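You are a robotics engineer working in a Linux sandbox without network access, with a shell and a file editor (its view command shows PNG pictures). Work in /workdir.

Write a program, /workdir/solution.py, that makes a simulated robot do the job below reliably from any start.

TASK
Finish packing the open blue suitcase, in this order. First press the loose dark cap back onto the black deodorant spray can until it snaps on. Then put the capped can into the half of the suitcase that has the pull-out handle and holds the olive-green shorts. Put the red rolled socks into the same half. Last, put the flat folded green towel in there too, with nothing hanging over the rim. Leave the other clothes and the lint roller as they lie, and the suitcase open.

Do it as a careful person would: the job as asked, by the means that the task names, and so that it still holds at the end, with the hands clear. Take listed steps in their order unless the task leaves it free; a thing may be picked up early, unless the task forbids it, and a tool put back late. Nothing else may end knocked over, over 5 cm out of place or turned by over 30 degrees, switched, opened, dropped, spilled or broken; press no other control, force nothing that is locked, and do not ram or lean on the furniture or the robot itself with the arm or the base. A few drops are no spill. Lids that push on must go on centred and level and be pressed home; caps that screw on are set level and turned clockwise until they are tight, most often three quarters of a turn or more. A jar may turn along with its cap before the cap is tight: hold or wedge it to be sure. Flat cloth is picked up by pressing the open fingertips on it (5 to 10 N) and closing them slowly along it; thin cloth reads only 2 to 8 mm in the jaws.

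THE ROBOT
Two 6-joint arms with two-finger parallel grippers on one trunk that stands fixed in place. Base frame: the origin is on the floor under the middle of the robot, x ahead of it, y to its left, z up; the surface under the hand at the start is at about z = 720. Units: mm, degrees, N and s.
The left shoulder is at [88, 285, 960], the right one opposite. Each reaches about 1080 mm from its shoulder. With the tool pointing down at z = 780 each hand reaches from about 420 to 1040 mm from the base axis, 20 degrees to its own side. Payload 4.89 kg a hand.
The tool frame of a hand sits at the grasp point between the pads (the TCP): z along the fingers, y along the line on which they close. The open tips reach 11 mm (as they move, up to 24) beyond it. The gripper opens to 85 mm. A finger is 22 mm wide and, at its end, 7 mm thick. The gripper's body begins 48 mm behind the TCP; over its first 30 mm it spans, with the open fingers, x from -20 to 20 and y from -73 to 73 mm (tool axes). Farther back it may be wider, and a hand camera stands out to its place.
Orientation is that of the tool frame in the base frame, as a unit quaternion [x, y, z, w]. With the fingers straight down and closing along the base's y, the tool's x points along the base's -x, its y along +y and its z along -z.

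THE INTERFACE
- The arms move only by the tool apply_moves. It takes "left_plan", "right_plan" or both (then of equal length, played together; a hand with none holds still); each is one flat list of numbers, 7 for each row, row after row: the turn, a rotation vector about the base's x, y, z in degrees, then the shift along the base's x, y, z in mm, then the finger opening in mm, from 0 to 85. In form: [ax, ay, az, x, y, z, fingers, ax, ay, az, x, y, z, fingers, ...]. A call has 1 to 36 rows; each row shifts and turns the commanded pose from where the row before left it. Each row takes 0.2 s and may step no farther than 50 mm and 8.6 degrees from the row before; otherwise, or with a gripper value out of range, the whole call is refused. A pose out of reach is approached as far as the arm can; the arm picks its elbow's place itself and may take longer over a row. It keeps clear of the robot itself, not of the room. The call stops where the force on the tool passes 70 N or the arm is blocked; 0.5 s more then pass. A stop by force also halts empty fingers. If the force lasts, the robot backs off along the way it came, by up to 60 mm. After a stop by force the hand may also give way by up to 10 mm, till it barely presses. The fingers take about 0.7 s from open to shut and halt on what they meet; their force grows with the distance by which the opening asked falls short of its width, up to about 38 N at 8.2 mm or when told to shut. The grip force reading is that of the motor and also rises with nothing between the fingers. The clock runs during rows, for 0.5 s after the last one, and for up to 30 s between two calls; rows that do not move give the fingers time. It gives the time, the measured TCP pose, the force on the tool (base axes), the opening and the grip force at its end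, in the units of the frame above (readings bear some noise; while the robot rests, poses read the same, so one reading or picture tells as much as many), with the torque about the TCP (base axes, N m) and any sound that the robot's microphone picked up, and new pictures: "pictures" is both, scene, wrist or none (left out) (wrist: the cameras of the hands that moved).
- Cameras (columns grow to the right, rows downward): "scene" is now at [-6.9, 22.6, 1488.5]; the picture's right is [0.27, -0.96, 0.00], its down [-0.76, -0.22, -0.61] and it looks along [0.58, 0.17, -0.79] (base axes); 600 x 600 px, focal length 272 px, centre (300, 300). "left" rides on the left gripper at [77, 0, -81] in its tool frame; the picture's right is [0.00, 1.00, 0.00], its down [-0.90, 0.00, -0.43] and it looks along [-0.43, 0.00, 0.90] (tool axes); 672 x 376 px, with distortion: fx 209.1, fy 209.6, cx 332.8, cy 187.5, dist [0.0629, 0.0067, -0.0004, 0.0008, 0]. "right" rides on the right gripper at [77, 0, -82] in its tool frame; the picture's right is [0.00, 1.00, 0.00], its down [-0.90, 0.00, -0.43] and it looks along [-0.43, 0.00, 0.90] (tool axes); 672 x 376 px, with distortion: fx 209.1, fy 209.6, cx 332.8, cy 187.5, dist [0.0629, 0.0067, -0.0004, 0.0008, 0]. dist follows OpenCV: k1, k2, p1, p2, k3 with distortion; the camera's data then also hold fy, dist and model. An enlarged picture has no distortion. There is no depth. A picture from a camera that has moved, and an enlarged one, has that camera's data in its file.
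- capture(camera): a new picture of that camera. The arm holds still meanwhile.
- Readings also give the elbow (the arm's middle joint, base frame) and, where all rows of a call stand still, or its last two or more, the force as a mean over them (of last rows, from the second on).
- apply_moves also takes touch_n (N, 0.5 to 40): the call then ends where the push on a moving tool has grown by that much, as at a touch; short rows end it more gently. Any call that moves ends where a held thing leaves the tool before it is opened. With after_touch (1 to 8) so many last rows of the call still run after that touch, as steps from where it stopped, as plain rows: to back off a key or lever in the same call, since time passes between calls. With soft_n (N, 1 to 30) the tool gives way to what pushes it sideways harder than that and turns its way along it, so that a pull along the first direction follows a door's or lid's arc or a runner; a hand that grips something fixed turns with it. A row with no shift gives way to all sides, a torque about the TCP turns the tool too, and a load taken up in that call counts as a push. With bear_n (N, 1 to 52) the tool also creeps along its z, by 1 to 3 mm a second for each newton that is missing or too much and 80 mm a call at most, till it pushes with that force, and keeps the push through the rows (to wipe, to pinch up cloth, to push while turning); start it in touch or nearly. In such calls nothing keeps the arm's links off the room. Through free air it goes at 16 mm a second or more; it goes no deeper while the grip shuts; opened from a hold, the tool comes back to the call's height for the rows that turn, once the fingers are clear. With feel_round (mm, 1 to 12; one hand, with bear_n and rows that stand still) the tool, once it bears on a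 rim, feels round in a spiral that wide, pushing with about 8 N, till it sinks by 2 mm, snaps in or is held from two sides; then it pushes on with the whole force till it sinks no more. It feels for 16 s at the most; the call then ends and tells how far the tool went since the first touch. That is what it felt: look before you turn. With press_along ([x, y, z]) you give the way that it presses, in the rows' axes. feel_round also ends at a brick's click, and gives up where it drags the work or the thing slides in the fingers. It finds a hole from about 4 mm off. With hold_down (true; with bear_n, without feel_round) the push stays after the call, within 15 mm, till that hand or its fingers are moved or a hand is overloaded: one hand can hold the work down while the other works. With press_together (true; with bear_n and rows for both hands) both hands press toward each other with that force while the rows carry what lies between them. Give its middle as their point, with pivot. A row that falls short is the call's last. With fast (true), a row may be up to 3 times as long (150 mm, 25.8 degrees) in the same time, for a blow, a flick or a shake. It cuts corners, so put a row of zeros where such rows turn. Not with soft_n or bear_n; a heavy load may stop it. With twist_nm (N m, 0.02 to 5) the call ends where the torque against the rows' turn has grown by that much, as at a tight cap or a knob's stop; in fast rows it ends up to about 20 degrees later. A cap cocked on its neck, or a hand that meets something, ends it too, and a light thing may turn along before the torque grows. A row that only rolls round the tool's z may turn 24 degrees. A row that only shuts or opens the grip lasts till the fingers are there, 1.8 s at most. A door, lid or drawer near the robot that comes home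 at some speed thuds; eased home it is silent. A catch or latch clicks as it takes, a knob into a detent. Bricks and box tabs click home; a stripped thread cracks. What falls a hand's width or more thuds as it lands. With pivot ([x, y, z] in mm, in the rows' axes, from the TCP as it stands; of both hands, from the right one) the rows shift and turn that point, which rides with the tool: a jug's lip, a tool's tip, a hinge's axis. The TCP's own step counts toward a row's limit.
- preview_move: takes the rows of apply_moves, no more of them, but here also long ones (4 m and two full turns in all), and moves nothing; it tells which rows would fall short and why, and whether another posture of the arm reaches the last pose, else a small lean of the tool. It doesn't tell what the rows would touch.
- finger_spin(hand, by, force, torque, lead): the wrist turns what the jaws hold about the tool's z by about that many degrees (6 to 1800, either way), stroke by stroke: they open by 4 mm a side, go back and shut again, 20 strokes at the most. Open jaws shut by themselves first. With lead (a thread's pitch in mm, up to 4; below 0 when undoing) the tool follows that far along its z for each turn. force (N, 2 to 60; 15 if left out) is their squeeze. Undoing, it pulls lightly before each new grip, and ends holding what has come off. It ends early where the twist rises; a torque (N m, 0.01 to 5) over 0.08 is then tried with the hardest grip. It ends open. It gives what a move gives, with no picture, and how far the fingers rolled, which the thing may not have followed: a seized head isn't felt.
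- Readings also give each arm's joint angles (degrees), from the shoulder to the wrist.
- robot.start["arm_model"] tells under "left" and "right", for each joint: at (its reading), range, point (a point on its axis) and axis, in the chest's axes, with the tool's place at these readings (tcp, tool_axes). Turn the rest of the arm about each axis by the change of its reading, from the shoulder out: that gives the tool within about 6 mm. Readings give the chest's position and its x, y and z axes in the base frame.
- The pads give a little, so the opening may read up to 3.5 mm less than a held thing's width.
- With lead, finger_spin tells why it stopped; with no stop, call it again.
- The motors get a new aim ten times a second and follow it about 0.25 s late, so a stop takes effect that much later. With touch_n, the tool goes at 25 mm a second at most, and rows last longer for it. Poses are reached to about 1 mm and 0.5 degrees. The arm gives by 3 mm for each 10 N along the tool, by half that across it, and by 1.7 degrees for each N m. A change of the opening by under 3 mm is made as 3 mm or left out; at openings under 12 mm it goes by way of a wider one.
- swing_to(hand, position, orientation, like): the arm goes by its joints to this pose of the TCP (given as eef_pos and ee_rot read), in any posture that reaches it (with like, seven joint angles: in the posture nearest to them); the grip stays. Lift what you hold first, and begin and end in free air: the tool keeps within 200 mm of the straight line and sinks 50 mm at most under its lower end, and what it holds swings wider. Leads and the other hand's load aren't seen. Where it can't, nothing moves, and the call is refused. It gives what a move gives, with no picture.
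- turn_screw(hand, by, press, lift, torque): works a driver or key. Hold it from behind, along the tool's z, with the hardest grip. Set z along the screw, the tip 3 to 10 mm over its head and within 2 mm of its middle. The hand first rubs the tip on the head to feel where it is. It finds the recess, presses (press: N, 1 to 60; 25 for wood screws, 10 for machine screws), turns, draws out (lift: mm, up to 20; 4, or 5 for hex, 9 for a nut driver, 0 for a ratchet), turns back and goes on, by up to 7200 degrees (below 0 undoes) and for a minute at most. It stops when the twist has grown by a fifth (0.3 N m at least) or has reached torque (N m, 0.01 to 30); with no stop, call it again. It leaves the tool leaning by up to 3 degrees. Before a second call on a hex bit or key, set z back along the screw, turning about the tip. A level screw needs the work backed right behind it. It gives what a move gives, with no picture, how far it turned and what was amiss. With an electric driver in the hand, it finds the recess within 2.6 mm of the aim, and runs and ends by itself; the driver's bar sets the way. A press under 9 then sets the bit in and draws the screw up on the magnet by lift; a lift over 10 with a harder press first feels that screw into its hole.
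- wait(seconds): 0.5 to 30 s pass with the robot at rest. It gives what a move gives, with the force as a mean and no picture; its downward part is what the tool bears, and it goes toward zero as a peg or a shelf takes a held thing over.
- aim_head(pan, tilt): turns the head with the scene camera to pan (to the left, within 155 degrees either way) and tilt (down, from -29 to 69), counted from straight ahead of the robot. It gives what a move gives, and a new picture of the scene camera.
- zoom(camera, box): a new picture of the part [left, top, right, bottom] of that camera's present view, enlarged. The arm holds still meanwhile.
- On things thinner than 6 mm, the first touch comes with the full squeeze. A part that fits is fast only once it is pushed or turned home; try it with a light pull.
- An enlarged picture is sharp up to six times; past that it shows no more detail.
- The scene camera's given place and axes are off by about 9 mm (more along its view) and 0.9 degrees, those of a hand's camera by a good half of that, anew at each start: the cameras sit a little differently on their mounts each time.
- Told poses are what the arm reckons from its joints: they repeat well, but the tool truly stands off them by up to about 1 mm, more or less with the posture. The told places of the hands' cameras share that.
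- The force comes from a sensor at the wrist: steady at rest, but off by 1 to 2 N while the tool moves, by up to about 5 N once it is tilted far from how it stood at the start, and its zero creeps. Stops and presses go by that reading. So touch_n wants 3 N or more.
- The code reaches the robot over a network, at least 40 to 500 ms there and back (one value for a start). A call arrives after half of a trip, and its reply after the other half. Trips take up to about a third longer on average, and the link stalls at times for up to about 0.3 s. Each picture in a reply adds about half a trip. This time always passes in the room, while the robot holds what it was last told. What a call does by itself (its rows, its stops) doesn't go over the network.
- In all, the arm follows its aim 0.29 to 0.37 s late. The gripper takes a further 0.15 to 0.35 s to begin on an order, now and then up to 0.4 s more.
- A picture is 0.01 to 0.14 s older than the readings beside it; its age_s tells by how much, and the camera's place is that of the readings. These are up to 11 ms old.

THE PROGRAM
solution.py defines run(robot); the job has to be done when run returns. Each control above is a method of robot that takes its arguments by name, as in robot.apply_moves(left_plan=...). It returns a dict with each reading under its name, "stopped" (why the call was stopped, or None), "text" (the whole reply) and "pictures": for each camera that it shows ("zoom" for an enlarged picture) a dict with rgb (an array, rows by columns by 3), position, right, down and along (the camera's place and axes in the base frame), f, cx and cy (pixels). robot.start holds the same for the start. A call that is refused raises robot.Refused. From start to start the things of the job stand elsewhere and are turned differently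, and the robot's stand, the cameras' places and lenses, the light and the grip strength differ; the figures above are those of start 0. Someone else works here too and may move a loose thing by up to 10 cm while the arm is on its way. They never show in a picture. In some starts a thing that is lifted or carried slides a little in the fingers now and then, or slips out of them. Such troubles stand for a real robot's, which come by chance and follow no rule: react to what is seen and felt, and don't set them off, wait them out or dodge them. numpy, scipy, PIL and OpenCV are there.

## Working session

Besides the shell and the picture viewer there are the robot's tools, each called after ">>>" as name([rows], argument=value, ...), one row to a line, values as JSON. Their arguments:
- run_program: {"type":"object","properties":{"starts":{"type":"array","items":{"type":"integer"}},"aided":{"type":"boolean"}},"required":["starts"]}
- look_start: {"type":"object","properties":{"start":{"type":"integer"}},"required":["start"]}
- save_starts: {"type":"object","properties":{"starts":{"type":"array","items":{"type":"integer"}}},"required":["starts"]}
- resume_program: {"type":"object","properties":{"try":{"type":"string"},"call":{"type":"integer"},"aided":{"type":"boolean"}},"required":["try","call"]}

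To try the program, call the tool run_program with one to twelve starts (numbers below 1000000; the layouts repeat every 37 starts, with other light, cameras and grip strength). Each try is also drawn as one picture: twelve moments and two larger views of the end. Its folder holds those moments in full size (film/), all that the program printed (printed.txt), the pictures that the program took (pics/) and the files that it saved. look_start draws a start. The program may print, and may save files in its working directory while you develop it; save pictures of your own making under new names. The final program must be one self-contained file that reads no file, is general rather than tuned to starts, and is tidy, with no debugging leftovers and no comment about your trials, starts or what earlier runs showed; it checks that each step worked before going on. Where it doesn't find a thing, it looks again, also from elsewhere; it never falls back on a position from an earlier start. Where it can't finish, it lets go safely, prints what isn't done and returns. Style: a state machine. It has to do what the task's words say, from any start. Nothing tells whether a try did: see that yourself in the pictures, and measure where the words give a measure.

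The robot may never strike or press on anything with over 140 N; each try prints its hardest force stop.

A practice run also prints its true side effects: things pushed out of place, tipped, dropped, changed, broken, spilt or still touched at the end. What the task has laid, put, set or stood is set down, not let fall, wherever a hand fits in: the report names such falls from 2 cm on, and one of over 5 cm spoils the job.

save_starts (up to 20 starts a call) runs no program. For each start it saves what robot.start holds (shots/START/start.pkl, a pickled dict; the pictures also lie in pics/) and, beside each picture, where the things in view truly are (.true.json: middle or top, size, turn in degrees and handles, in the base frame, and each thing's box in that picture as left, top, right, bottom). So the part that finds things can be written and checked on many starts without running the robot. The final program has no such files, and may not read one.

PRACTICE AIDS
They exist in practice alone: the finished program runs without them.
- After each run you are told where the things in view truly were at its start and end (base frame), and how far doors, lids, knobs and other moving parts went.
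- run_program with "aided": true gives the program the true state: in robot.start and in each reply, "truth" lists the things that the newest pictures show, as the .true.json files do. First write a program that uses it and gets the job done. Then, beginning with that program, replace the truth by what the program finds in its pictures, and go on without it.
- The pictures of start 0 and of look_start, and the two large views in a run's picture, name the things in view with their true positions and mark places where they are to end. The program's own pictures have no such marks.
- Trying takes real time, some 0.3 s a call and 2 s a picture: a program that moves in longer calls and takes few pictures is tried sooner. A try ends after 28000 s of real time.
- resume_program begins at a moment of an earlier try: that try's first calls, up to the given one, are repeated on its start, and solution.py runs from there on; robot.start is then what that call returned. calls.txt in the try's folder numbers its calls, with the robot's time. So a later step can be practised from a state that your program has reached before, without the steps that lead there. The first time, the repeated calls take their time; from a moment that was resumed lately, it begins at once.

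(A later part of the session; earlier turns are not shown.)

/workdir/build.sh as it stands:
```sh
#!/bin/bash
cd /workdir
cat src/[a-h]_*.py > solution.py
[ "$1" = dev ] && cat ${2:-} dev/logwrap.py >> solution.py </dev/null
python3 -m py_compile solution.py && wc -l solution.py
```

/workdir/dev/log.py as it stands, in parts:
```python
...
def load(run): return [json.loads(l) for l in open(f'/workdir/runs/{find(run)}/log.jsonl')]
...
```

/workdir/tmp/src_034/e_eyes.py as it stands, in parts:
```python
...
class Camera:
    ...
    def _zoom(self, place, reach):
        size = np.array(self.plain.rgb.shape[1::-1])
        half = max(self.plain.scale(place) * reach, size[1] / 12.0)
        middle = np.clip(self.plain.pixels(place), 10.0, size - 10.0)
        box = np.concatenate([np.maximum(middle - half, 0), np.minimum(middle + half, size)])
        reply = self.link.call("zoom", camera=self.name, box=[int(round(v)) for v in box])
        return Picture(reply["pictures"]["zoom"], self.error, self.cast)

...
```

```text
truly, at the start (base frame, mm): deodorant can middle [281.0, 124.0, 797.0], turned 162.0 degrees; suitcase middle [512.0, -134.0, 780.0], turned -90.0 degrees; clean rolled socks middle [700.0, 120.0, 748.0]; folded towel middle [352.0, 650.0, 725.0], its own corners [[457.0, 802.0, 723.0], [449.0, 799.0, 729.0], [450.0, 501.0, 728.0], [453.0, 503.0, 723.0]], 53% lying open; grey lint roller roll middle [532.0, 213.0, 748.0], turned to -0.7 degrees (shut 0.0, open 360.0); dirt-bike t-shirt middle [539.0, 327.0, 726.0], its own corners (two of the hem, then the upper outer ends) [[229.0, 272.0, 731.0], [228.0, 269.0, 727.0], [728.0, 295.0, 725.0], [708.0, 422.0, 732.0]], the middle of its top edge [808.0, 374.0, 722.0], 51% lying open; baggage label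 middle [528.0, 68.0, 816.0], its own corners [[497.0, 67.0, 794.0], [568.0, 69.0, 798.0], [537.0, 68.0, 829.0], [514.0, 67.0, 835.0]], 24% lying open; lint roller middle [455.0, 208.0, 745.0], turned -86.0 degrees; suitcase pull handle middle [407.0, -148.0, 734.0], slid to 0.0 (shut 0.0, open 400.0); olive shorts middle [331.0, -106.0, 770.0], its own corners (two of the hem, then the upper outer ends) [[258.0, 11.0, 792.0], [258.0, -207.0, 756.0], [416.0, -184.0, 747.0], [373.0, 26.0, 747.0]], the middle of its top edge [374.0, -105.0, 747.0], 27% lying open
truly, at the end (base frame, mm): deodorant can middle [687.0, -160.0, 770.0], turned 0.0 degrees; suitcase middle [512.0, -134.0, 780.0], turned -90.0 degrees; clean rolled socks middle [692.0, -19.0, 774.0]; folded towel middle [539.0, -135.0, 760.0], its own corners [[560.0, 7.0, 749.0], [587.0, -32.0, 749.0], [635.0, -261.0, 749.0], [617.0, -179.0, 749.0]], 39% lying open; lock-side suitcase hook middle [355.0, -760.0, 815.0], turned to 90.0 degrees (shut 0.0, open 90.0); suitcase lid middle [512.0, -553.0, 750.0], turned to 180.0 degrees (shut 0.0, open 180.0); wheel-side suitcase hook middle [710.0, -760.0, 815.0], turned to 90.0 degrees (shut 0.0, open 90.0)
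truly, parts that move: grey lint roller roll turns from 0 (shut) to 360 (open) degrees: -0.7 at the start, -0.7 to -0.7 on the way, -0.7 at the end; suitcase pull handle slides from 0 (shut) to 400 (open) mm: 0 at the start, 0 to 0 on the way, 0 at the end; suitcase lid turns from 0 (shut) to 180 (open) degrees: 180 at the start, 180 to 180 on the way, 180 at the end; pull handle release button slides from 0 (shut) to 4 (open) mm: -0 at the start, -0 to -0 on the way, -0 at the end; first lock dial turns from 0 (shut) to 324 (open) degrees: 144 at the start, 144 to 144 on the way, 144 at the end; second lock dial turns from 0 (shut) to 324 (open) degrees: 72 at the start, 72 to 72 on the way, 72 at the end; third lock dial turns from 0 (shut) to 324 (open) degrees: 252 at the start, 252 to 252 on the way, 252 at the end; back left castor turns from 0 (shut) to 360 (open) degrees: 2.2 at the start, 2.2 to 2.4 on the way, 2.4 at the end

start 1049: the program ran to its end; ended at 243 s after 106 calls; force stops 0; side effects: none; picture: runs/036_start1049/film.png
truly, at the start (base frame, mm): deodorant can middle [229.0, 136.0, 797.0], turned 115.0 degrees; suitcase middle [511.0, -134.0, 780.0], turned -90.0 degrees; clean rolled socks middle [700.0, 120.0, 748.0]; folded towel middle [352.0, 650.0, 725.0], its own corners [[457.0, 801.0, 723.0], [449.0, 799.0, 729.0], [450.0, 501.0, 728.0], [453.0, 503.0, 723.0]], 53% lying open; baggage label middle [528.0, 67.0, 816.0], its own corners [[497.0, 66.0, 794.0], [568.0, 69.0, 798.0], [537.0, 67.0, 829.0], [514.0, 67.0, 835.0]], 24% lying open; back left castor middle [802.0, 11.0, 754.0], turned to 2.2 degrees (shut 0.0, open 360.0); back left wheel middle [822.0, 1.0, 754.0], turned to -0.0 degrees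 (shut 0.0, open 360.0); suitcase pull handle middle [407.0, -148.0, 734.0], slid to 0.0 (shut 0.0, open 400.0); grey lint roller roll middle [532.0, 213.0, 748.0], turned to -0.7 degrees (shut 0.0, open 360.0); dirt-bike t-shirt middle [539.0, 327.0, 726.0], its own corners (two of the hem, then the upper outer ends) [[229.0, 272.0, 731.0], [228.0, 269.0, 727.0], [728.0, 295.0, 725.0], [708.0, 422.0, 732.0]], the middle of its top edge [808.0, 373.0, 722.0], 51% lying open; olive shorts middle [331.0, -106.0, 770.0], its own corners (two of the hem, then the upper outer ends) [[258.0, 11.0, 792.0], [258.0, -207.0, 756.0], [416.0, -184.0, 747.0], [373.0, 26.0, 747.0]], the middle of its top edge [374.0, -105.0, 747.0], 27% lying open; lint roller middle [455.0, 208.0, 745.0], turned -86.0 degrees
truly, at the end (base frame, mm): deodorant can middle [680.0, -171.0, 770.0], turned 0.0 degrees; suitcase middle [511.0, -134.0, 780.0], turned -90.0 degrees; clean rolled socks middle [690.0, -18.0, 774.0]; folded towel middle [523.0, -123.0, 760.0], its own corners [[601.0, -5.0, 749.0], [602.0, -14.0, 755.0], [645.0, -235.0, 749.0], [543.0, -142.0, 749.0]], 41% lying open; lock-side suitcase hook middle [355.0, -760.0, 815.0], turned to 90.0 degrees (shut 0.0, open 90.0); suitcase lid middle [512.0, -553.0, 750.0], turned to 180.0 degrees (shut 0.0, open 180.0); wheel-side suitcase hook middle [710.0, -760.0, 815.0], turned to 90.0 degrees (shut 0.0, open 90.0)
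truly, parts that move: back left castor turns from 0 (shut) to 360 (open) degrees: 2.2 at the start, 2.2 to 2.3 on the way, 2.3 at the end; back left wheel turns from 0 (shut) to 360 (open) degrees: -0 at the start, -0 to -0 on the way, -0 at the end; suitcase pull handle slides from 0 (shut) to 400 (open) mm: 0 at the start, 0 to 0 on the way, 0 at the end; grey lint roller roll turns from 0 (shut) to 360 (open) degrees: -0.7 at the start, -0.7 to -0.7 on the way, -0.7 at the end; suitcase lid turns from 0 (shut) to 180 (open) degrees: 180 at the start, 180 to 180 on the way, 180 at the end; pull handle release button slides from 0 (shut) to 4 (open) mm: -0 at the start, -0 to -0 on the way, -0 at the end; first lock dial turns from 0 (shut) to 324 (open) degrees: 144 at the start, 144 to 144 on the way, 144 at the end; second lock dial turns from 0 (shut) to 324 (open) degrees: 72 at the start, 72 to 72 on the way, 72 at the end

start 1050: the program ran to its end; ended at 230 s after 104 calls; force stops 0; side effects: none; picture: runs/036_start1050/film.png
truly, at the start (base frame, mm): deodorant can middle [324.0, 77.0, 797.0], turned -4.0 degrees; suitcase middle [561.0, -184.0, 780.0], turned -90.0 degrees; clean rolled socks middle [750.0, 70.0, 748.0]; folded towel middle [402.0, 600.0, 725.0], its own corners [[507.0, 751.0, 723.0], [499.0, 749.0, 729.0], [500.0, 451.0, 728.0], [503.0, 453.0, 723.0]], 53% lying open; lint roller middle [505.0, 158.0, 745.0], turned -86.0 degrees; grey lint roller roll middle [582.0, 163.0, 748.0], turned to -0.7 degrees (shut 0.0, open 360.0); dirt-bike t-shirt middle [589.0, 277.0, 726.0], its own corners (two of the hem, then the upper outer ends) [[279.0, 222.0, 731.0], [278.0, 219.0, 727.0], [778.0, 245.0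, 725.0], [758.0, 372.0, 732.0]], the middle of its top edge [858.0, 323.0, 722.0], 51% lying open; baggage label middle [578.0, 17.0, 816.0], its own corners [[547.0, 16.0, 794.0], [618.0, 19.0, 798.0], [587.0, 17.0, 829.0], [564.0, 17.0, 835.0]], 24% lying open; lid middle [400.0, 60.0, 741.0], turned -90.0 degrees; third lock dial middle [407.0, 2.0, 782.0], turned to 252.0 degrees (shut 0.0, open 324.0); olive shorts middle [381.0, -156.0, 770.0], its own corners (two of the hem, then the upper outer ends) [[308.0, -39.0, 792.0], [308.0, -257.0, 756.0], [466.0, -234.0, 747.0], [423.0, -24.0, 747.0]], the middle of its top edge [424.0, -155.0, 747.0], 27% lying open; second lock dial middle [392.0, 2.0, 782.0], turned to 72.0 degrees (shut 0.0, open 324.0); first lock dial middle [378.0, 2.0, 782.0], turned to 144.0 degrees (shut 0.0, open 324.0); suitcase pull handle middle [457.0, -198.0, 734.0], slid to 0.0 (shut 0.0, open 400.0)
truly, at the end (base frame, mm): deodorant can middle [735.0, -212.0, 770.0], turned 180.0 degrees; suitcase middle [561.0, -184.0, 780.0], turned -90.0 degrees; clean rolled socks middle [743.0, -68.0, 774.0]; folded towel middle [589.0, -175.0, 758.0], its own corners [[680.0, -72.0, 749.0], [687.0, -36.0, 749.0], [689.0, -284.0, 752.0], [692.0, -269.0, 749.0]], 45% lying open; lock-side suitcase hook middle [405.0, -810.0, 815.0], turned to 90.0 degrees (shut 0.0, open 90.0); suitcase lid middle [562.0, -603.0, 750.0], turned to 180.0 degrees (shut 0.0, open 180.0)
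truly, parts that move: grey lint roller roll turns from 0 (shut) to 360 (open) degrees: -0.7 at the start, -0.7 to -0.7 on the way, -0.7 at the end; third lock dial turns from 0 (shut) to 324 (open) degrees: 252 at the start, 252 to 252 on the way, 252 at the end; second lock dial turns from 0 (shut) to 324 (open) degrees: 72 at the start, 72 to 72 on the way, 72 at the end; first lock dial turns from 0 (shut) to 324 (open) degrees: 144 at the start, 144 to 144 on the way, 144 at the end; suitcase pull handle slides from 0 (shut) to 400 (open) mm: 0 at the start, 0 to 0 on the way, 0 at the end; suitcase lid turns from 0 (shut) to 180 (open) degrees: 180 at the start, 180 to 180 on the way, 180 at the end; pull handle release button slides from 0 (shut) to 4 (open) mm: -0 at the start, -0 to -0 on the way, -0 at the end; lid inner wheel turns from 0 (shut) to 360 (open) degrees: 0 at the start, 0 to 0 on the way, 0 at the end

start 1051: the program ran to its end; ended at 276 s after 120 calls; force stops 0; side effects: none; picture: runs/036_start1051/film.png
truly, at the start (base frame, mm): deodorant can middle [324.0, 185.0, 797.0], turned 180.0 degrees; suitcase middle [562.0, -84.0, 780.0], turned -90.0 degrees; clean rolled socks middle [750.0, 170.0, 748.0]; folded towel middle [402.0, 700.0, 725.0], its own corners [[507.0, 852.0, 723.0], [499.0, 849.0, 729.0], [500.0, 551.0, 728.0], [503.0, 553.0, 723.0]], 53% lying open; olive shorts middle [381.0, -56.0, 770.0], its own corners (two of the hem, then the upper outer ends) [[308.0, 61.0, 792.0], [308.0, -157.0, 756.0], [466.0, -134.0, 747.0], [423.0, 76.0, 747.0]], the middle of its top edge [424.0, -55.0, 747.0], 27% lying open; baggage label middle [578.0, 118.0, 816.0], its own corners [[547.0,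 117.0, 794.0], [618.0, 119.0, 798.0], [587.0, 118.0, 829.0], [564.0, 117.0, 835.0]], 24% lying open; grey lint roller roll middle [582.0, 263.0, 748.0], turned to -0.7 degrees (shut 0.0, open 360.0); dirt-bike t-shirt middle [589.0, 377.0, 726.0], its own corners (two of the hem, then the upper outer ends) [[279.0, 322.0, 731.0], [278.0, 319.0, 727.0], [778.0, 345.0, 725.0], [758.0, 472.0, 732.0]], the middle of its top edge [858.0, 424.0, 722.0], 51% lying open; third lock dial middle [407.0, 102.0, 782.0], turned to 252.0 degrees (shut 0.0, open 324.0); lint roller middle [505.0, 258.0, 745.0], turned -86.0 degrees; second lock dial middle [392.0, 102.0, 782.0], turned to 72.0 degrees (shut 0.0, open 324.0); first lock dial middle [378.0, 102.0, 782.0], turned to 144.0 degrees (shut 0.0, open 324.0); suitcase pull handle middle [457.0, -98.0, 734.0], slid to 0.0 (shut 0.0, open 400.0); pull handle release button middle [275.0, -98.0, 734.0], slid to -0.0 (shut 0.0, open 4.0)
truly, at the end (base frame, mm): deodorant can middle [746.0, -98.0, 770.0], turned 1.0 degrees; suitcase middle [562.0, -84.0, 780.0], turned -90.0 degrees; clean rolled socks middle [742.0, 33.0, 774.0]; folded towel middle [589.0, -81.0, 760.0], its own corners [[638.0, -59.0, 749.0], [682.0, 70.0, 749.0], [712.0, -188.0, 749.0], [563.0, -123.0, 749.0]], 42% lying open; lock-side suitcase hook middle [405.0, -710.0, 815.0], turned to 90.0 degrees (shut 0.0, open 90.0); suitcase lid middle [562.0, -503.0, 750.0], turned to 180.0 degrees (shut 0.0, open 180.0); wheel-side suitcase hook middle [760.0, -710.0, 815.0], turned to 90.0 degrees (shut 0.0, open 90.0)
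truly, parts that move: grey lint roller roll turns from 0 (shut) to 360 (open) degrees: -0.7 at the start, -0.7 to -0.7 on the way, -0.7 at the end; third lock dial turns from 0 (shut) to 324 (open) degrees: 252 at the start, 252 to 252 on the way, 252 at the end; second lock dial turns from 0 (shut) to 324 (open) degrees: 72 at the start, 72 to 72 on the way, 72 at the end; first lock dial turns from 0 (shut) to 324 (open) degrees: 144 at the start, 144 to 144 on the way, 144 at the end; suitcase pull handle slides from 0 (shut) to 400 (open) mm: 0 at the start, 0 to 0 on the way, 0 at the end; pull handle release button slides from 0 (shut) to 4 (open) mm: -0 at the start, -0 to -0 on the way, -0 at the end; suitcase lid turns from 0 (shut) to 180 (open) degrees: 180 at the start, 180 to 180 on the way, 180 at the end; back left wheel turns from 0 (shut) to 360 (open) degrees: -0 at the start, -0 to -0 on the way, -0 at the end
PACK_CAN: the can slipped out of the fingers

start 1052: the program ran to its end; ended at 265 s after 119 calls; force stops 0; side effects: none; picture: runs/036_start1052/film.png
truly, at the start (base frame, mm): deodorant can middle [327.0, 141.0, 797.0], turned 82.0 degrees; suitcase middle [561.0, -134.0, 780.0], turned -90.0 degrees; clean rolled socks middle [750.0, 120.0, 748.0]; folded towel middle [402.0, 650.0, 725.0], its own corners [[507.0, 801.0, 723.0], [499.0, 799.0, 729.0], [500.0, 501.0, 728.0], [503.0, 503.0, 723.0]], 53% lying open; dirt-bike t-shirt middle [589.0, 327.0, 726.0], its own corners (two of the hem, then the upper outer ends) [[279.0, 272.0, 731.0], [278.0, 269.0, 727.0], [778.0, 295.0, 725.0], [758.0, 422.0, 732.0]], the middle of its top edge [858.0, 373.0, 722.0], 51% lying open; grey lint roller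 roll middle [582.0, 213.0, 748.0], turned to -0.7 degrees (shut 0.0, open 360.0); lint roller middle [505.0, 208.0, 745.0], turned -86.0 degrees; olive shorts middle [381.0, -106.0, 770.0], its own corners (two of the hem, then the upper outer ends) [[308.0, 11.0, 792.0], [308.0, -207.0, 756.0], [466.0, -184.0, 747.0], [423.0, 26.0, 747.0]], the middle of its top edge [424.0, -105.0, 747.0], 27% lying open; suitcase pull handle middle [457.0, -148.0, 734.0], slid to 0.0 (shut 0.0, open 400.0); baggage label middle [578.0, 67.0, 816.0], its own corners [[547.0, 66.0, 794.0], [618.0, 69.0, 798.0], [587.0, 67.0, 829.0], [564.0, 67.0, 835.0]], 24% lying open; third lock dial middle [407.0, 52.0, 782.0], turned to 252.0 degrees (shut 0.0, open 324.0); second lock dial middle [393.0, 52.0, 782.0], turned to 72.0 degrees (shut 0.0, open 324.0); first lock dial middle [378.0, 52.0, 782.0], turned to 144.0 degrees (shut 0.0, open 324.0); lid middle [400.0, 110.0, 741.0], turned -90.0 degrees
truly, at the end (base frame, mm): deodorant can middle [724.0, -148.0, 770.0], turned 180.0 degrees; suitcase middle [561.0, -134.0, 780.0], turned -90.0 degrees; clean rolled socks middle [767.0, -15.0, 774.0]; folded towel middle [592.0, -134.0, 758.0], its own corners [[679.0, -35.0, 749.0], [681.0, 23.0, 749.0], [684.0, -259.0, 782.0], [540.0, -230.0, 749.0]], 45% lying open; lock-side suitcase hook middle [405.0, -760.0, 815.0], turned to 90.0 degrees (shut 0.0, open 90.0); suitcase lid middle [562.0, -553.0, 750.0], turned to 180.0 degrees (shut 0.0, open 180.0)
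truly, parts that move: grey lint roller roll turns from 0 (shut) to 360 (open) degrees: -0.7 at the start, -0.7 to -0.7 on the way, -0.7 at the end; suitcase pull handle slides from 0 (shut) to 400 (open) mm: 0 at the start, 0 to 0 on the way, 0 at the end; third lock dial turns from 0 (shut) to 324 (open) degrees: 252 at the start, 252 to 252 on the way, 252 at the end; second lock dial turns from 0 (shut) to 324 (open) degrees: 72 at the start, 72 to 72 on the way, 72 at the end; first lock dial turns from 0 (shut) to 324 (open) degrees: 144 at the start, 144 to 144 on the way, 144 at the end; suitcase lid turns from 0 (shut) to 180 (open) degrees: 180 at the start, 180 to 180 on the way, 180 at the end; pull handle release button slides from 0 (shut) to 4 (open) mm: -0 at the start, -0 to -0 on the way, -0 at the end; back left wheel turns from 0 (shut) to 360 (open) degrees: -0 at the start, -0 to -0 on the way, -0 at the end
PACK_CAN: the can slipped out of the fingers

start 1053: the program ran to its end; ended at 274 s after 123 calls; force stops 0; side effects: none; picture: runs/036_start1053/film.png
truly, at the start (base frame, mm): deodorant can middle [336.0, 170.0, 797.0], turned -168.0 degrees; suitcase middle [612.0, -84.0, 780.0], turned -90.0 degrees; clean rolled socks middle [800.0, 170.0, 748.0]; folded towel middle [452.0, 700.0, 725.0], its own corners [[557.0, 852.0, 723.0], [549.0, 849.0, 729.0], [550.0, 551.0, 728.0], [553.0, 553.0, 723.0]], 53% lying open; olive shorts middle [431.0, -56.0, 770.0], its own corners (two of the hem, then the upper outer ends) [[358.0, 61.0, 792.0], [358.0, -157.0, 756.0], [516.0, -134.0, 747.0], [473.0, 76.0, 747.0]], the middle of its top edge [474.0, -55.0, 747.0], 27% lying open; suitcase pull handle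 middle [507.0, -98.0, 734.0], slid to 0.0 (shut 0.0, open 400.0); dirt-bike t-shirt middle [639.0, 377.0, 726.0], its own corners (two of the hem, then the upper outer ends) [[329.0, 322.0, 731.0], [328.0, 319.0, 727.0], [828.0, 345.0, 725.0], [808.0, 472.0, 732.0]], the middle of its top edge [908.0, 424.0, 722.0], 51% lying open; baggage label middle [628.0, 118.0, 816.0], its own corners [[597.0, 117.0, 794.0], [668.0, 119.0, 798.0], [637.0, 118.0, 829.0], [614.0, 117.0, 835.0]], 24% lying open; grey lint roller roll middle [632.0, 263.0, 748.0], turned to -0.7 degrees (shut 0.0, open 360.0); lint roller middle [555.0, 258.0, 745.0], turned -86.0 degrees; third lock dial middle [457.0, 102.0, 782.0], turned to 252.0 degrees (shut 0.0, open 324.0); second lock dial middle [442.0, 102.0, 782.0], turned to 72.0 degrees (shut 0.0, open 324.0); first lock dial middle [428.0, 102.0, 782.0], turned to 144.0 degrees (shut 0.0, open 324.0); pull handle release button middle [325.0, -98.0, 734.0], slid to -0.0 (shut 0.0, open 4.0)
truly, at the end (base frame, mm): deodorant can middle [751.0, -87.0, 770.0], turned 180.0 degrees; suitcase middle [612.0, -84.0, 780.0], turned -90.0 degrees; clean rolled socks middle [788.0, 34.0, 774.0]; folded towel middle [625.0, -117.0, 759.0], its own corners [[625.0, -91.0, 749.0], [734.0, 63.0, 749.0], [737.0, -210.0, 771.0], [615.0, -226.0, 750.0]], 50% lying open; lock-side suitcase hook middle [455.0, -710.0, 815.0], turned to 90.0 degrees (shut 0.0, open 90.0); suitcase lid middle [612.0, -503.0, 750.0], turned to 180.0 degrees (shut 0.0, open 180.0)
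truly, parts that move: suitcase pull handle slides from 0 (shut) to 400 (open) mm: 0 at the start, 0 to 0 on the way, 0 at the end; grey lint roller roll turns from 0 (shut) to 360 (open) degrees: -0.7 at the start, -0.7 to -0.7 on the way, -0.7 at the end; third lock dial turns from 0 (shut) to 324 (open) degrees: 252 at the start, 252 to 252 on the way, 252 at the end; second lock dial turns from 0 (shut) to 324 (open) degrees: 72 at the start, 72 to 72 on the way, 72 at the end; first lock dial turns from 0 (shut) to 324 (open) degrees: 144 at the start, 144 to 144 on the way, 144 at the end; pull handle release button slides from 0 (shut) to 4 (open) mm: -0 at the start, -0 to -0 on the way, -0 at the end; suitcase lid turns from 0 (shut) to 180 (open) degrees: 180 at the start, 180 to 180 on the way, 180 at the end; back left castor turns from 0 (shut) to 360 (open) degrees: 2.3 at the start, 2.3 to 2.4 on the way, 2.4 at the end
PACK_CAN: the can slipped out of the fingers

start 1054: the program ran to its end; ended at 257 s after 115 calls; force stops 0; side effects: none; picture: runs/036_start1054/film.png
truly, at the start (base frame, mm): deodorant can middle [240.0, 181.0, 797.0], turned 174.0 degrees; suitcase middle [511.0, -84.0, 780.0], turned -90.0 degrees; clean rolled socks middle [700.0, 170.0, 748.0]; folded towel middle [352.0, 700.0, 725.0], its own corners [[457.0, 851.0, 723.0], [449.0, 849.0, 729.0], [450.0, 551.0, 728.0], [453.0, 553.0, 723.0]], 53% lying open; baggage label middle [528.0, 117.0, 816.0], its own corners [[497.0, 116.0, 794.0], [568.0, 119.0, 798.0], [537.0, 117.0, 829.0], [514.0, 117.0, 835.0]], 24% lying open; third lock dial middle [357.0, 102.0, 782.0], turned to 252.0 degrees (shut 0.0, open 324.0); suitcase pull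 handle middle [407.0, -98.0, 734.0], slid to 0.0 (shut 0.0, open 400.0); olive shorts middle [331.0, -56.0, 770.0], its own corners (two of the hem, then the upper outer ends) [[258.0, 61.0, 792.0], [258.0, -157.0, 756.0], [416.0, -134.0, 747.0], [373.0, 76.0, 747.0]], the middle of its top edge [374.0, -55.0, 747.0], 27% lying open; second lock dial middle [343.0, 102.0, 782.0], turned to 72.0 degrees (shut 0.0, open 324.0); first lock dial middle [328.0, 102.0, 782.0], turned to 144.0 degrees (shut 0.0, open 324.0); back left castor middle [802.0, 61.0, 754.0], turned to 2.2 degrees (shut 0.0, open 360.0); back left wheel middle [822.0, 51.0, 754.0], turned to -0.0 degrees (shut 0.0, open 360.0); dirt-bike t-shirt middle [539.0, 377.0, 726.0], its own corners (two of the hem, then the upper outer ends) [[229.0, 322.0, 731.0], [228.0, 319.0, 727.0], [728.0, 345.0, 725.0], [708.0, 472.0, 732.0]], the middle of its top edge [808.0, 423.0, 722.0], 51% lying open; lid middle [350.0, 160.0, 741.0], turned -90.0 degrees; grey lint roller roll middle [532.0, 263.0, 748.0], turned to -0.7 degrees (shut 0.0, open 360.0); lint roller middle [456.0, 258.0, 745.0], turned -86.0 degrees
truly, at the end (base frame, mm): deodorant can middle [686.0, -109.0, 770.0], turned 0.0 degrees; suitcase middle [511.0, -84.0, 780.0], turned -90.0 degrees; clean rolled socks middle [691.0, 36.0, 774.0]; folded towel middle [534.0, -106.0, 764.0], its own corners [[582.0, -196.0, 749.0], [654.0, -37.0, 749.0], [538.0, -180.0, 791.0], [473.0, -155.0, 749.0]], 30% lying open; lock-side suitcase hook middle [355.0, -710.0, 815.0], turned to 90.0 degrees (shut 0.0, open 90.0); suitcase lid middle [512.0, -503.0, 750.0], turned to 180.0 degrees (shut 0.0, open 180.0); wheel-side suitcase hook middle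 [710.0, -710.0, 815.0], turned to 90.0 degrees (shut 0.0, open 90.0)
truly, parts that move: third lock dial turns from 0 (shut) to 324 (open) degrees: 252 at the start, 252 to 252 on the way, 252 at the end; suitcase pull handle slides from 0 (shut) to 400 (open) mm: 0 at the start, 0 to 0 on the way, 0 at the end; second lock dial turns from 0 (shut) to 324 (open) degrees: 72 at the start, 72 to 72 on the way, 72 at the end; first lock dial turns from 0 (shut) to 324 (open) degrees: 144 at the start, 144 to 144 on the way, 144 at the end; back left castor turns from 0 (shut) to 360 (open) degrees: 2.2 at the start, 2.2 to 2.4 on the way, 2.4 at the end; back left wheel turns from 0 (shut) to 360 (open) degrees: -0 at the start, -0 to -0 on the way, -0 at the end; grey lint roller roll turns from 0 (shut) to 360 (open) degrees: -0.7 at the start, -0.7 to -0.7 on the way, -0.7 at the end; suitcase lid turns from 0 (shut) to 180 (open) degrees: 180 at the start, 180 to 180 on the way, 180 at the end
TAKE_TOWEL: the fingers did not pinch enough of the towel

start 1055: the program ran to its end; ended at 256 s after 105 calls; force stops 0; side effects: none; picture: runs/036_start1055/film.png
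truly, at the start (base frame, mm): deodorant can middle [286.0, 184.0, 797.0], turned -72.0 degrees; suitcase middle [561.0, -84.0, 780.0], turned -90.0 degrees; clean rolled socks middle [750.0, 170.0, 748.0]; folded towel middle [402.0, 700.0, 725.0], its own corners [[507.0, 851.0, 723.0], [499.0, 849.0, 729.0], [500.0, 551.0, 728.0], [503.0, 553.0, 723.0]], 53% lying open; baggage label middle [578.0, 117.0, 816.0], its own corners [[547.0, 116.0, 794.0], [618.0, 119.0, 798.0], [587.0, 117.0, 829.0], [564.0, 117.0, 835.0]], 24% lying open; suitcase pull handle middle [457.0, -98.0, 734.0], slid to 0.0 (shut 0.0, open 400.0); olive shorts middle [381.0, -56.0, 770.0], its own corners (two of the hem, then the upper outer ends) [[308.0, 61.0, 792.0], [308.0, -157.0, 756.0], [466.0, -134.0, 747.0], [423.0, 76.0, 747.0]], the middle of its top edge [424.0, -55.0, 747.0], 27% lying open; dirt-bike t-shirt middle [589.0, 377.0, 726.0], its own corners (two of the hem, then the upper outer ends) [[279.0, 322.0, 731.0], [278.0, 319.0, 727.0], [778.0, 345.0, 725.0], [758.0, 472.0, 732.0]], the middle of its top edge [858.0, 423.0, 722.0], 51% lying open; grey lint roller roll middle [582.0, 263.0, 748.0], turned to -0.7 degrees (shut 0.0, open 360.0); lint roller middle [506.0, 258.0, 745.0], turned -86.0 degrees; pull handle release button middle [275.0, -98.0, 734.0], slid to -0.0 (shut 0.0, open 4.0); lid middle [400.0, 160.0, 741.0], turned -90.0 degrees; back left castor middle [852.0, 61.0, 754.0], turned to 2.2 degrees (shut 0.0, open 360.0)
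truly, at the end (base frame, mm): deodorant can middle [738.0, -114.0, 770.0], turned 180.0 degrees; suitcase middle [561.0, -84.0, 780.0], turned -90.0 degrees; clean rolled socks middle [743.0, 31.0, 774.0]; folded towel middle [595.0, -83.0, 755.0], its own corners [[703.0, 29.0, 749.0], [694.0, 62.0, 749.0], [683.0, -195.0, 753.0], [689.0, -189.0, 749.0]], 48% lying open; lock-side suitcase hook middle [405.0, -710.0, 815.0], turned to 90.0 degrees (shut 0.0, open 90.0); suitcase lid middle [562.0, -503.0, 750.0], turned to 180.0 degrees (shut 0.0, open 180.0); wheel-side suitcase hook middle [760.0, -710.0, 815.0], turned to 90.0 degrees (shut 0.0, open 90.0)
truly, parts that move: suitcase pull handle slides from 0 (shut) to 400 (open) mm: 0 at the start, 0 to 0 on the way, 0 at the end; grey lint roller roll turns from 0 (shut) to 360 (open) degrees: -0.7 at the start, -0.7 to -0.7 on the way, -0.7 at the end; pull handle release button slides from 0 (shut) to 4 (open) mm: -0 at the start, -0 to -0 on the way, -0 at the end; back left castor turns from 0 (shut) to 360 (open) degrees: 2.2 at the start, 2.2 to 2.3 on the way, 2.3 at the end; suitcase lid turns from 0 (shut) to 180 (open) degrees: 180 at the start, 180 to 180 on the way, 180 at the end; first lock dial turns from 0 (shut) to 324 (open) degrees: 144 at the start, 144 to 144 on the way, 144 at the end; second lock dial turns from 0 (shut) to 324 (open) degrees: 72 at the start, 72 to 72 on the way, 72 at the end; third lock dial turns from 0 (shut) to 324 (open) degrees: 252 at the start, 252 to 252 on the way, 252 at the end

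start 1056: the program ran to its end; ended at 329 s after 152 calls; force stops 1, the hardest at 211 N; side effects: none; picture: runs/036_start1056/film.png
truly, at the start (base frame, mm): deodorant can middle [321.0, 135.0, 797.0], turned -88.0 degrees; suitcase middle [562.0, -134.0, 780.0], turned -90.0 degrees; clean rolled socks middle [750.0, 120.0, 748.0]; folded towel middle [402.0, 650.0, 725.0], its own corners [[507.0, 802.0, 723.0], [499.0, 799.0, 729.0], [500.0, 501.0, 728.0], [503.0, 503.0, 723.0]], 53% lying open; dirt-bike t-shirt middle [589.0, 327.0, 726.0], its own corners (two of the hem, then the upper outer ends) [[279.0, 272.0, 731.0], [278.0, 269.0, 727.0], [778.0, 295.0, 725.0], [758.0, 422.0, 732.0]], the middle of its top edge [858.0, 374.0, 722.0], 51% lying open; grey lint roller roll middle [582.0, 213.0, 748.0], turned to -0.7 degrees (shut 0.0, open 360.0); lint roller middle [505.0, 208.0, 745.0], turned -86.0 degrees; baggage label middle [578.0, 68.0, 816.0], its own corners [[547.0, 67.0, 794.0], [618.0, 69.0, 798.0], [587.0, 68.0, 829.0], [564.0, 67.0, 835.0]], 24% lying open; olive shorts middle [381.0, -106.0, 770.0], its own corners (two of the hem, then the upper outer ends) [[308.0, 11.0, 792.0], [308.0, -207.0, 756.0], [466.0, -184.0, 747.0], [423.0, 26.0, 747.0]], the middle of its top edge [424.0, -105.0, 747.0], 27% lying open; suitcase pull handle middle [457.0, -148.0, 734.0], slid to 0.0 (shut 0.0, open 400.0)
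truly, at the end (base frame, mm): deodorant can middle [732.0, -133.0, 770.0], turned 0.0 degrees; suitcase middle [562.0, -134.0, 780.0], turned -90.0 degrees; clean rolled socks middle [683.0, -17.0, 774.0]; folded towel middle [575.0, -172.0, 764.0], its own corners [[640.0, -198.0, 749.0], [650.0, -48.0, 779.0], [665.0, -249.0, 749.0], [528.0, -270.0, 749.0]], 40% lying open; lock-side suitcase hook middle [405.0, -760.0, 815.0], turned to 90.0 degrees (shut 0.0, open 90.0); suitcase lid middle [562.0, -553.0, 750.0], turned to 180.0 degrees (shut 0.0, open 180.0)
truly, parts that move: grey lint roller roll turns from 0 (shut) to 360 (open) degrees: -0.7 at the start, -0.7 to -0.5 on the way, -0.5 at the end; suitcase pull handle slides from 0 (shut) to 400 (open) mm: 0 at the start, 0 to 0 on the way, 0 at the end; suitcase lid turns from 0 (shut) to 180 (open) degrees: 180 at the start, 180 to 180 on the way, 180 at the end; pull handle release button slides from 0 (shut) to 4 (open) mm: -0 at the start, -0 to -0 on the way, -0 at the end; first lock dial turns from 0 (shut) to 324 (open) degrees: 144 at the start, 144 to 144 on the way, 144 at the end; second lock dial turns from 0 (shut) to 324 (open) degrees: 72 at the start, 72 to 72 on the way, 72 at the end; third lock dial turns from 0 (shut) to 324 (open) degrees: 252 at the start, 252 to 252 on the way, 252 at the end; back left castor turns from 0 (shut) to 360 (open) degrees: 2.3 at the start, 2.3 to 2.4 on the way, 2.4 at the end
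PACK_CAN: the can slipped out of the fingers
PACK_CAN: the left arm was stopped on its way (stopped in row 11 (left hand): the force on the tool passed its limit at 211 N (the readings are from after the stop); the commanded pose is now the measured one)
PACK_CAN: the fingers did not close round the can
```

View /workdir/runs/036_start1056/film.png

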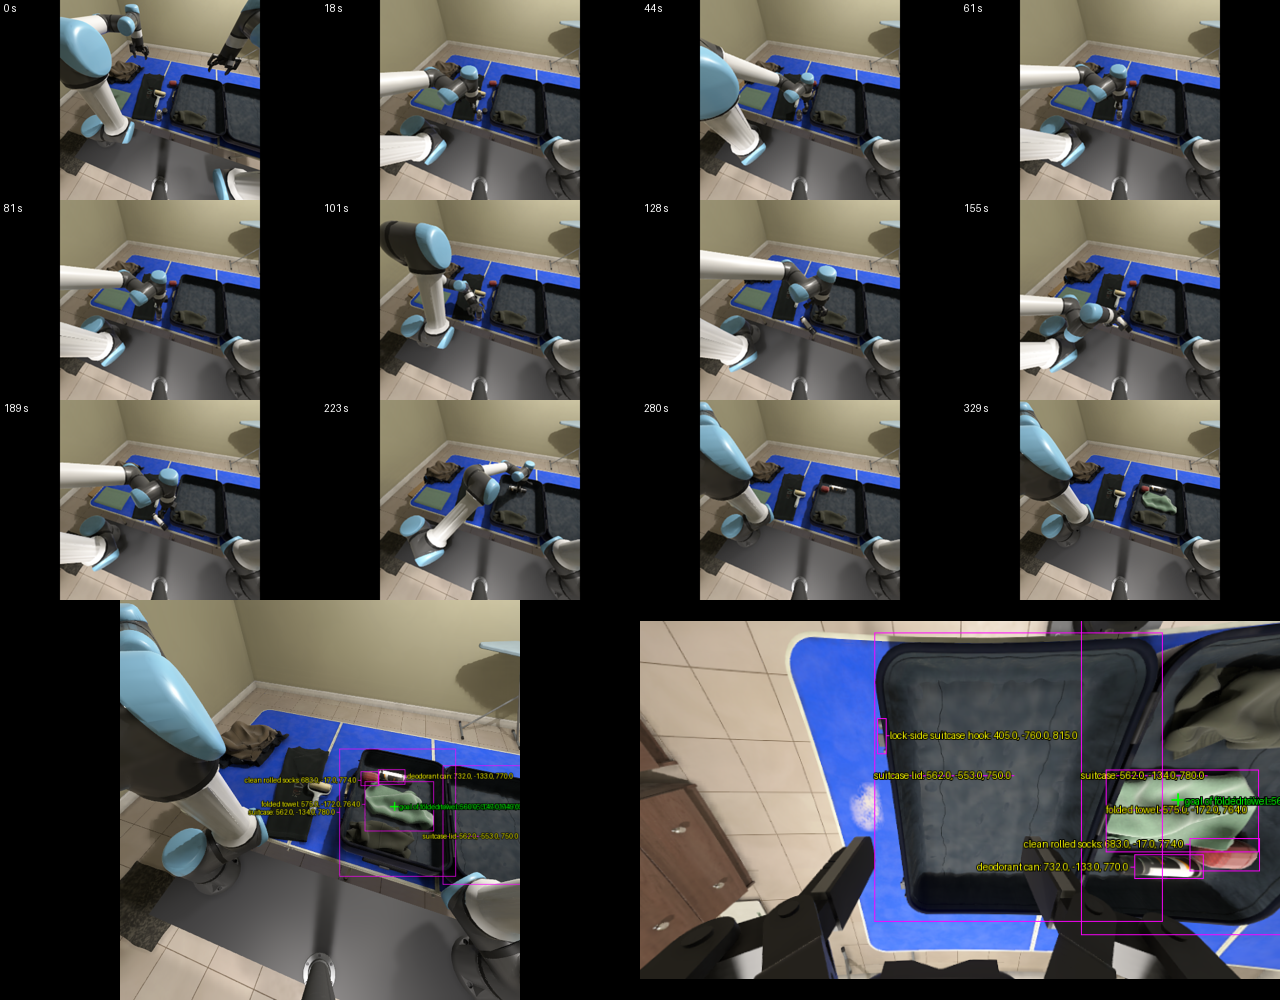

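```bash
cd /workdir && ls runs/036_start1056 runs/036_start1056/pics | head -120 | tr '\n' ' '; echo; sed -n 55,110p runs/036_start1056/calls.txt | cut -c1-260
```

```text
runs/036_start1056: calls.txt film film.png pics printed.txt solution.py  runs/036_start1056/pics: 000_left.json 000_left.png 000_right.json 000_right.png 000_scene.json 000_scene.png 004_zoom.json 004_zoom.png 005_zoom.json 005_zoom.png 008_zoom.json 008_zoom.png 010_zoom.json 010_zoom.png 013_zoom.json 013_zoom.png 015_zoom.json 015_zoom.png 017_zoom.json 017_zoom.png 020_zoom.json 020_zoom.png 023_zoom.json 023_zoom.png 025_zoom.json 025_zoom.png 027_zoom.json 027_zoom.png 030_zoom.json 030_zoom.png 032_zoom.json 032_zoom.png 035_zoom.json 035_zoom.png 043_zoom.json 043_zoom.png 052_zoom.json 052_zoom.png 063_zoom.json 063_zoom.png 066_zoom.json 066_zoom.png 068_zoom.json 068_zoom.png 079_zoom.json 079_zoom.png 081_zoom.json 081_zoom.png 089_zoom.json 089_zoom.png 098_zoom.json 098_zoom.png 100_zoom.json 100_zoom.png 103_zoom.json 103_zoom.png 105_zoom.json 105_zoom.png 112_zoom.json 112_zoom.png 120_zoom.json 120_zoom.png 123_zoom.json 123_zoom.png 125_zoom.json 125_zoom.png 128_zoom.json 128_zoom.png 141_zoom.json 141_zoom.png 144_zoom.json 144_zoom.png 146_zoom.json 146_zoom.png 148_zoom.json 148_zoom.png 150_zoom.json 150_zoom.png 163_zoom.json 163_zoom.png 166_zoom.json 166_zoom.png 168_zoom.json 168_zoom.png 170_zoom.json 170_zoom.png 172_zoom.json 172_zoom.png 186_zoom.json 186_zoom.png 
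55 102.7 s apply_moves
56 104.9 s apply_moves
57 106.5 s apply_moves
58 107.9 s apply_moves
59 109.1 s apply_moves
60 112.4 s apply_moves
61 112.5 s zoom
62 115.9 s apply_moves
63 116.1 s zoom
64 119.5 s apply_moves
65 122.6 s apply_moves
66 124.0 s apply_moves
67 125.6 s apply_moves
68 127.7 s apply_moves
69 127.8 s zoom
70 132.6 s apply_moves
71 135.6 s apply_moves
72 138.7 s apply_moves
73 141.7 s apply_moves
74 142.9 s apply_moves
75 145.2 s apply_moves
76 145.3 s zoom
77 148.1 s apply_moves
78 148.3 s zoom
79 155.1 s apply_moves
80 155.2 s zoom
81 158.8 s apply_moves
82 159.0 s zoom
83 160.2 s apply_moves
84 162.0 s apply_moves
85 163.4 s apply_moves
86 165.1 s apply_moves
87 167.1 s apply_moves
88 167.2 s zoom
89 171.3 s apply_moves
90 177.2 s apply_moves
91 180.2 s apply_moves
92 183.2 s apply_moves
93 184.4 s apply_moves
94 186.2 s apply_moves
95 186.4 s zoom
96 189.2 s apply_moves
97 189.3 s zoom
98 196.0 s apply_moves
99 196.2 s zoom
100 200.8 s apply_moves
101 200.9 s zoom
102 205.9 s apply_moves
103 207.6 s apply_moves
104 209.8 s apply_moves
105 211.8 s apply_moves
106 215.5 s apply_moves
107 218.1 s apply_moves
108 223.4 s apply_moves
109 224.8 s apply_moves
110 227.2 s apply_moves
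```

```bash
cd /workdir && ./build.sh dev && python3 - <<'EOF'
from PIL import Image, ImageDraw
import json
names=['068','079','081','089','098','100','103','105','112','120','123','125']
W=Image.new('RGB',(4*400,3*400))
for i,n in enumerate(names):
    im=Image.open(f'runs/036_start1056/pics/{n}_zoom.png').convert('RGB'); im.thumbnail((400,400))
    j=json.load(open(f'runs/036_start1056/pics/{n}_zoom.json'))
    ImageDraw.Draw(im).text((4,4),n+' '+str([round(v) for v in j.get('position',[])]),fill='yellow')
    W.paste(im,(i%4*400,i//4*400))
W.save('tmp/m.png')
print(j)
EOF
```

```text
1526 solution.py
{'position': [252.1, 54.2, 1013.9], 'right': [-0.8574, 0.5146, -0.0043], 'down': [0.4636, 0.7761, 0.4274], 'along': [0.2234, 0.3645, -0.9041], 'f': 335.8, 'cx': 336.6, 'cy': 243.5, 'age_s': 0.023}
```

View /workdir/tmp/m.png

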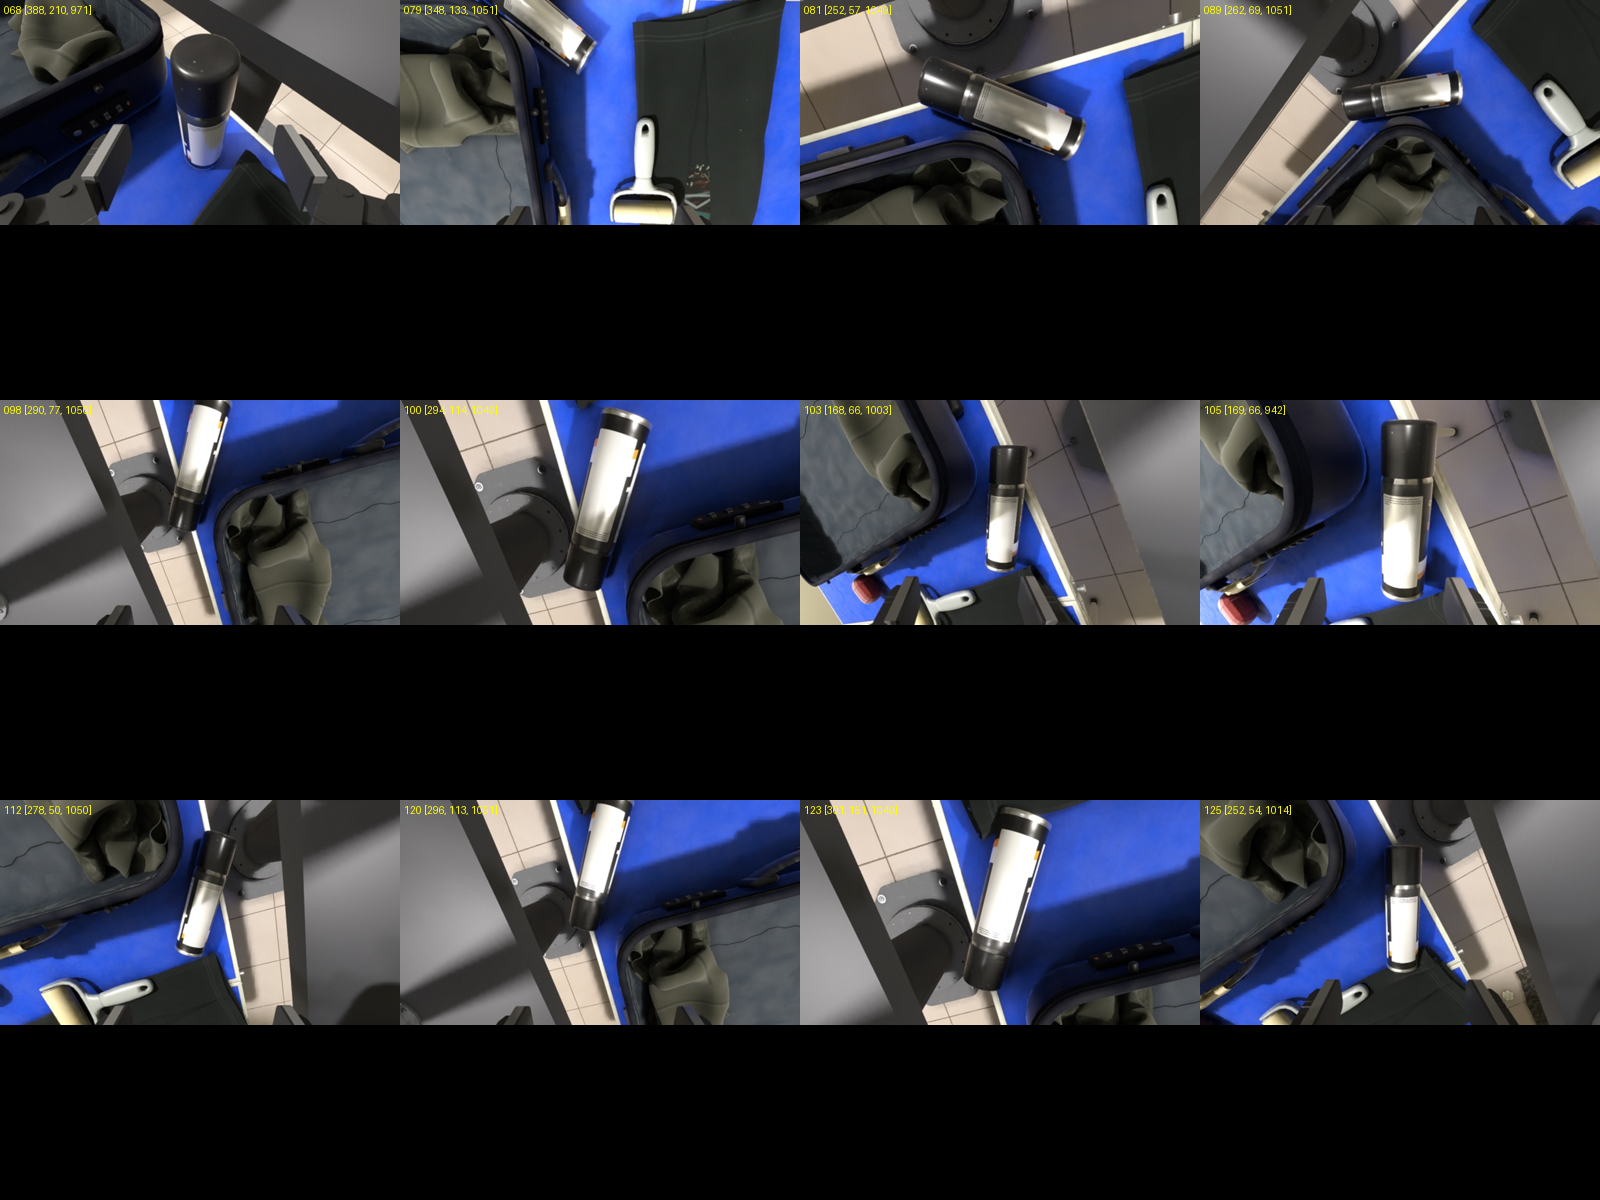

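>>> run_program(starts=[1056], aided=true)

```text
start 1056: the program ran to its end; ended at 278 s after 132 calls; force stops 0; side effects: none; picture: runs/037_start1056/film.png
truly, at the start (base frame, mm): deodorant can middle [321.0, 135.0, 797.0], turned -88.0 degrees; suitcase middle [562.0, -134.0, 780.0], turned -90.0 degrees; clean rolled socks middle [750.0, 120.0, 748.0]; folded towel middle [402.0, 650.0, 725.0], its own corners [[507.0, 802.0, 723.0], [499.0, 799.0, 729.0], [500.0, 501.0, 728.0], [503.0, 503.0, 723.0]], 53% lying open; dirt-bike t-shirt middle [589.0, 327.0, 726.0], its own corners (two of the hem, then the upper outer ends) [[279.0, 272.0, 731.0], [278.0, 269.0, 727.0], [778.0, 295.0, 725.0], [758.0, 422.0, 732.0]], the middle of its top edge [858.0, 374.0, 722.0], 51% lying open; grey lint roller roll middle [582.0, 213.0, 748.0], turned to -0.7 degrees (shut 0.0, open 360.0); lint roller middle [505.0, 208.0, 745.0], turned -86.0 degrees; baggage label middle [578.0, 68.0, 816.0], its own corners [[547.0, 67.0, 794.0], [618.0, 69.0, 798.0], [587.0, 68.0, 829.0], [564.0, 67.0, 835.0]], 24% lying open; olive shorts middle [381.0, -106.0, 770.0], its own corners (two of the hem, then the upper outer ends) [[308.0, 11.0, 792.0], [308.0, -207.0, 756.0], [466.0, -184.0, 747.0], [423.0, 26.0, 747.0]], the middle of its top edge [424.0, -105.0, 747.0], 27% lying open; suitcase pull handle middle [457.0, -148.0, 734.0], slid to 0.0 (shut 0.0, open 400.0)
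truly, at the end (base frame, mm): deodorant can middle [715.0, -135.0, 770.0], turned 180.0 degrees; suitcase middle [562.0, -134.0, 780.0], turned -90.0 degrees; clean rolled socks middle [765.0, -17.0, 774.0]; folded towel middle [570.0, -168.0, 762.0], its own corners [[570.0, -214.0, 752.0], [681.0, 11.0, 749.0], [676.0, -194.0, 749.0], [499.0, -253.0, 749.0]], 46% lying open; lock-side suitcase hook middle [405.0, -760.0, 815.0], turned to 90.0 degrees (shut 0.0, open 90.0); suitcase lid middle [562.0, -553.0, 750.0], turned to 180.0 degrees (shut 0.0, open 180.0)
truly, parts that move: grey lint roller roll turns from 0 (shut) to 360 (open) degrees: -0.7 at the start, -0.7 to -0.7 on the way, -0.7 at the end; suitcase pull handle slides from 0 (shut) to 400 (open) mm: 0 at the start, 0 to 0 on the way, 0 at the end; suitcase lid turns from 0 (shut) to 180 (open) degrees: 180 at the start, 180 to 180 on the way, 180 at the end; pull handle release button slides from 0 (shut) to 4 (open) mm: -0 at the start, -0 to -0 on the way, -0 at the end; first lock dial turns from 0 (shut) to 324 (open) degrees: 144 at the start, 144 to 144 on the way, 144 at the end; second lock dial turns from 0 (shut) to 324 (open) degrees: 72 at the start, 72 to 72 on the way, 72 at the end; third lock dial turns from 0 (shut) to 324 (open) degrees: 252 at the start, 252 to 252 on the way, 252 at the end; back left castor turns from 0 (shut) to 360 (open) degrees: 2.3 at the start, 2.3 to 2.5 on the way, 2.5 at the end
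call 59 t 110.9 PACK_CAN: the can slipped out of the fingers
call 73 t 138.8 PACK_CAN: the can slipped out of the fingers
end inspect t 278.2 calls 133 cpu 16
```

```bash
cd /workdir && cat > solution.py <<'EOF'
def run(robot):
    print(robot.start["text"][:1500])
EOF
for n in 079 081 089 098 100; do python3 -c "
import json;j=json.load(open('runs/036_start1056/pics/${n}_zoom.json'));print('$n',j['position'],j['along'],j['right'])"; done
```

```text
079 [348.5, 133.1, 1050.7] [0.4322, 0.0032, -0.9018] [-0.0032, 1.0, 0.002]
081 [252.0, 56.9, 1049.4] [0.4177, -0.1149, -0.9013] [0.2631, 0.9648, -0.0009]
089 [261.7, 69.3, 1050.7] [0.3046, -0.3026, -0.9031] [0.706, 0.7082, 0.0008]
098 [290.3, 77.4, 1050.2] [-0.1068, -0.4134, -0.9043] [0.9655, -0.2603, 0.0049]
100 [294.2, 113.8, 1049.1] [-0.1136, -0.4179, -0.9013] [0.9656, -0.2599, -0.0012]
```

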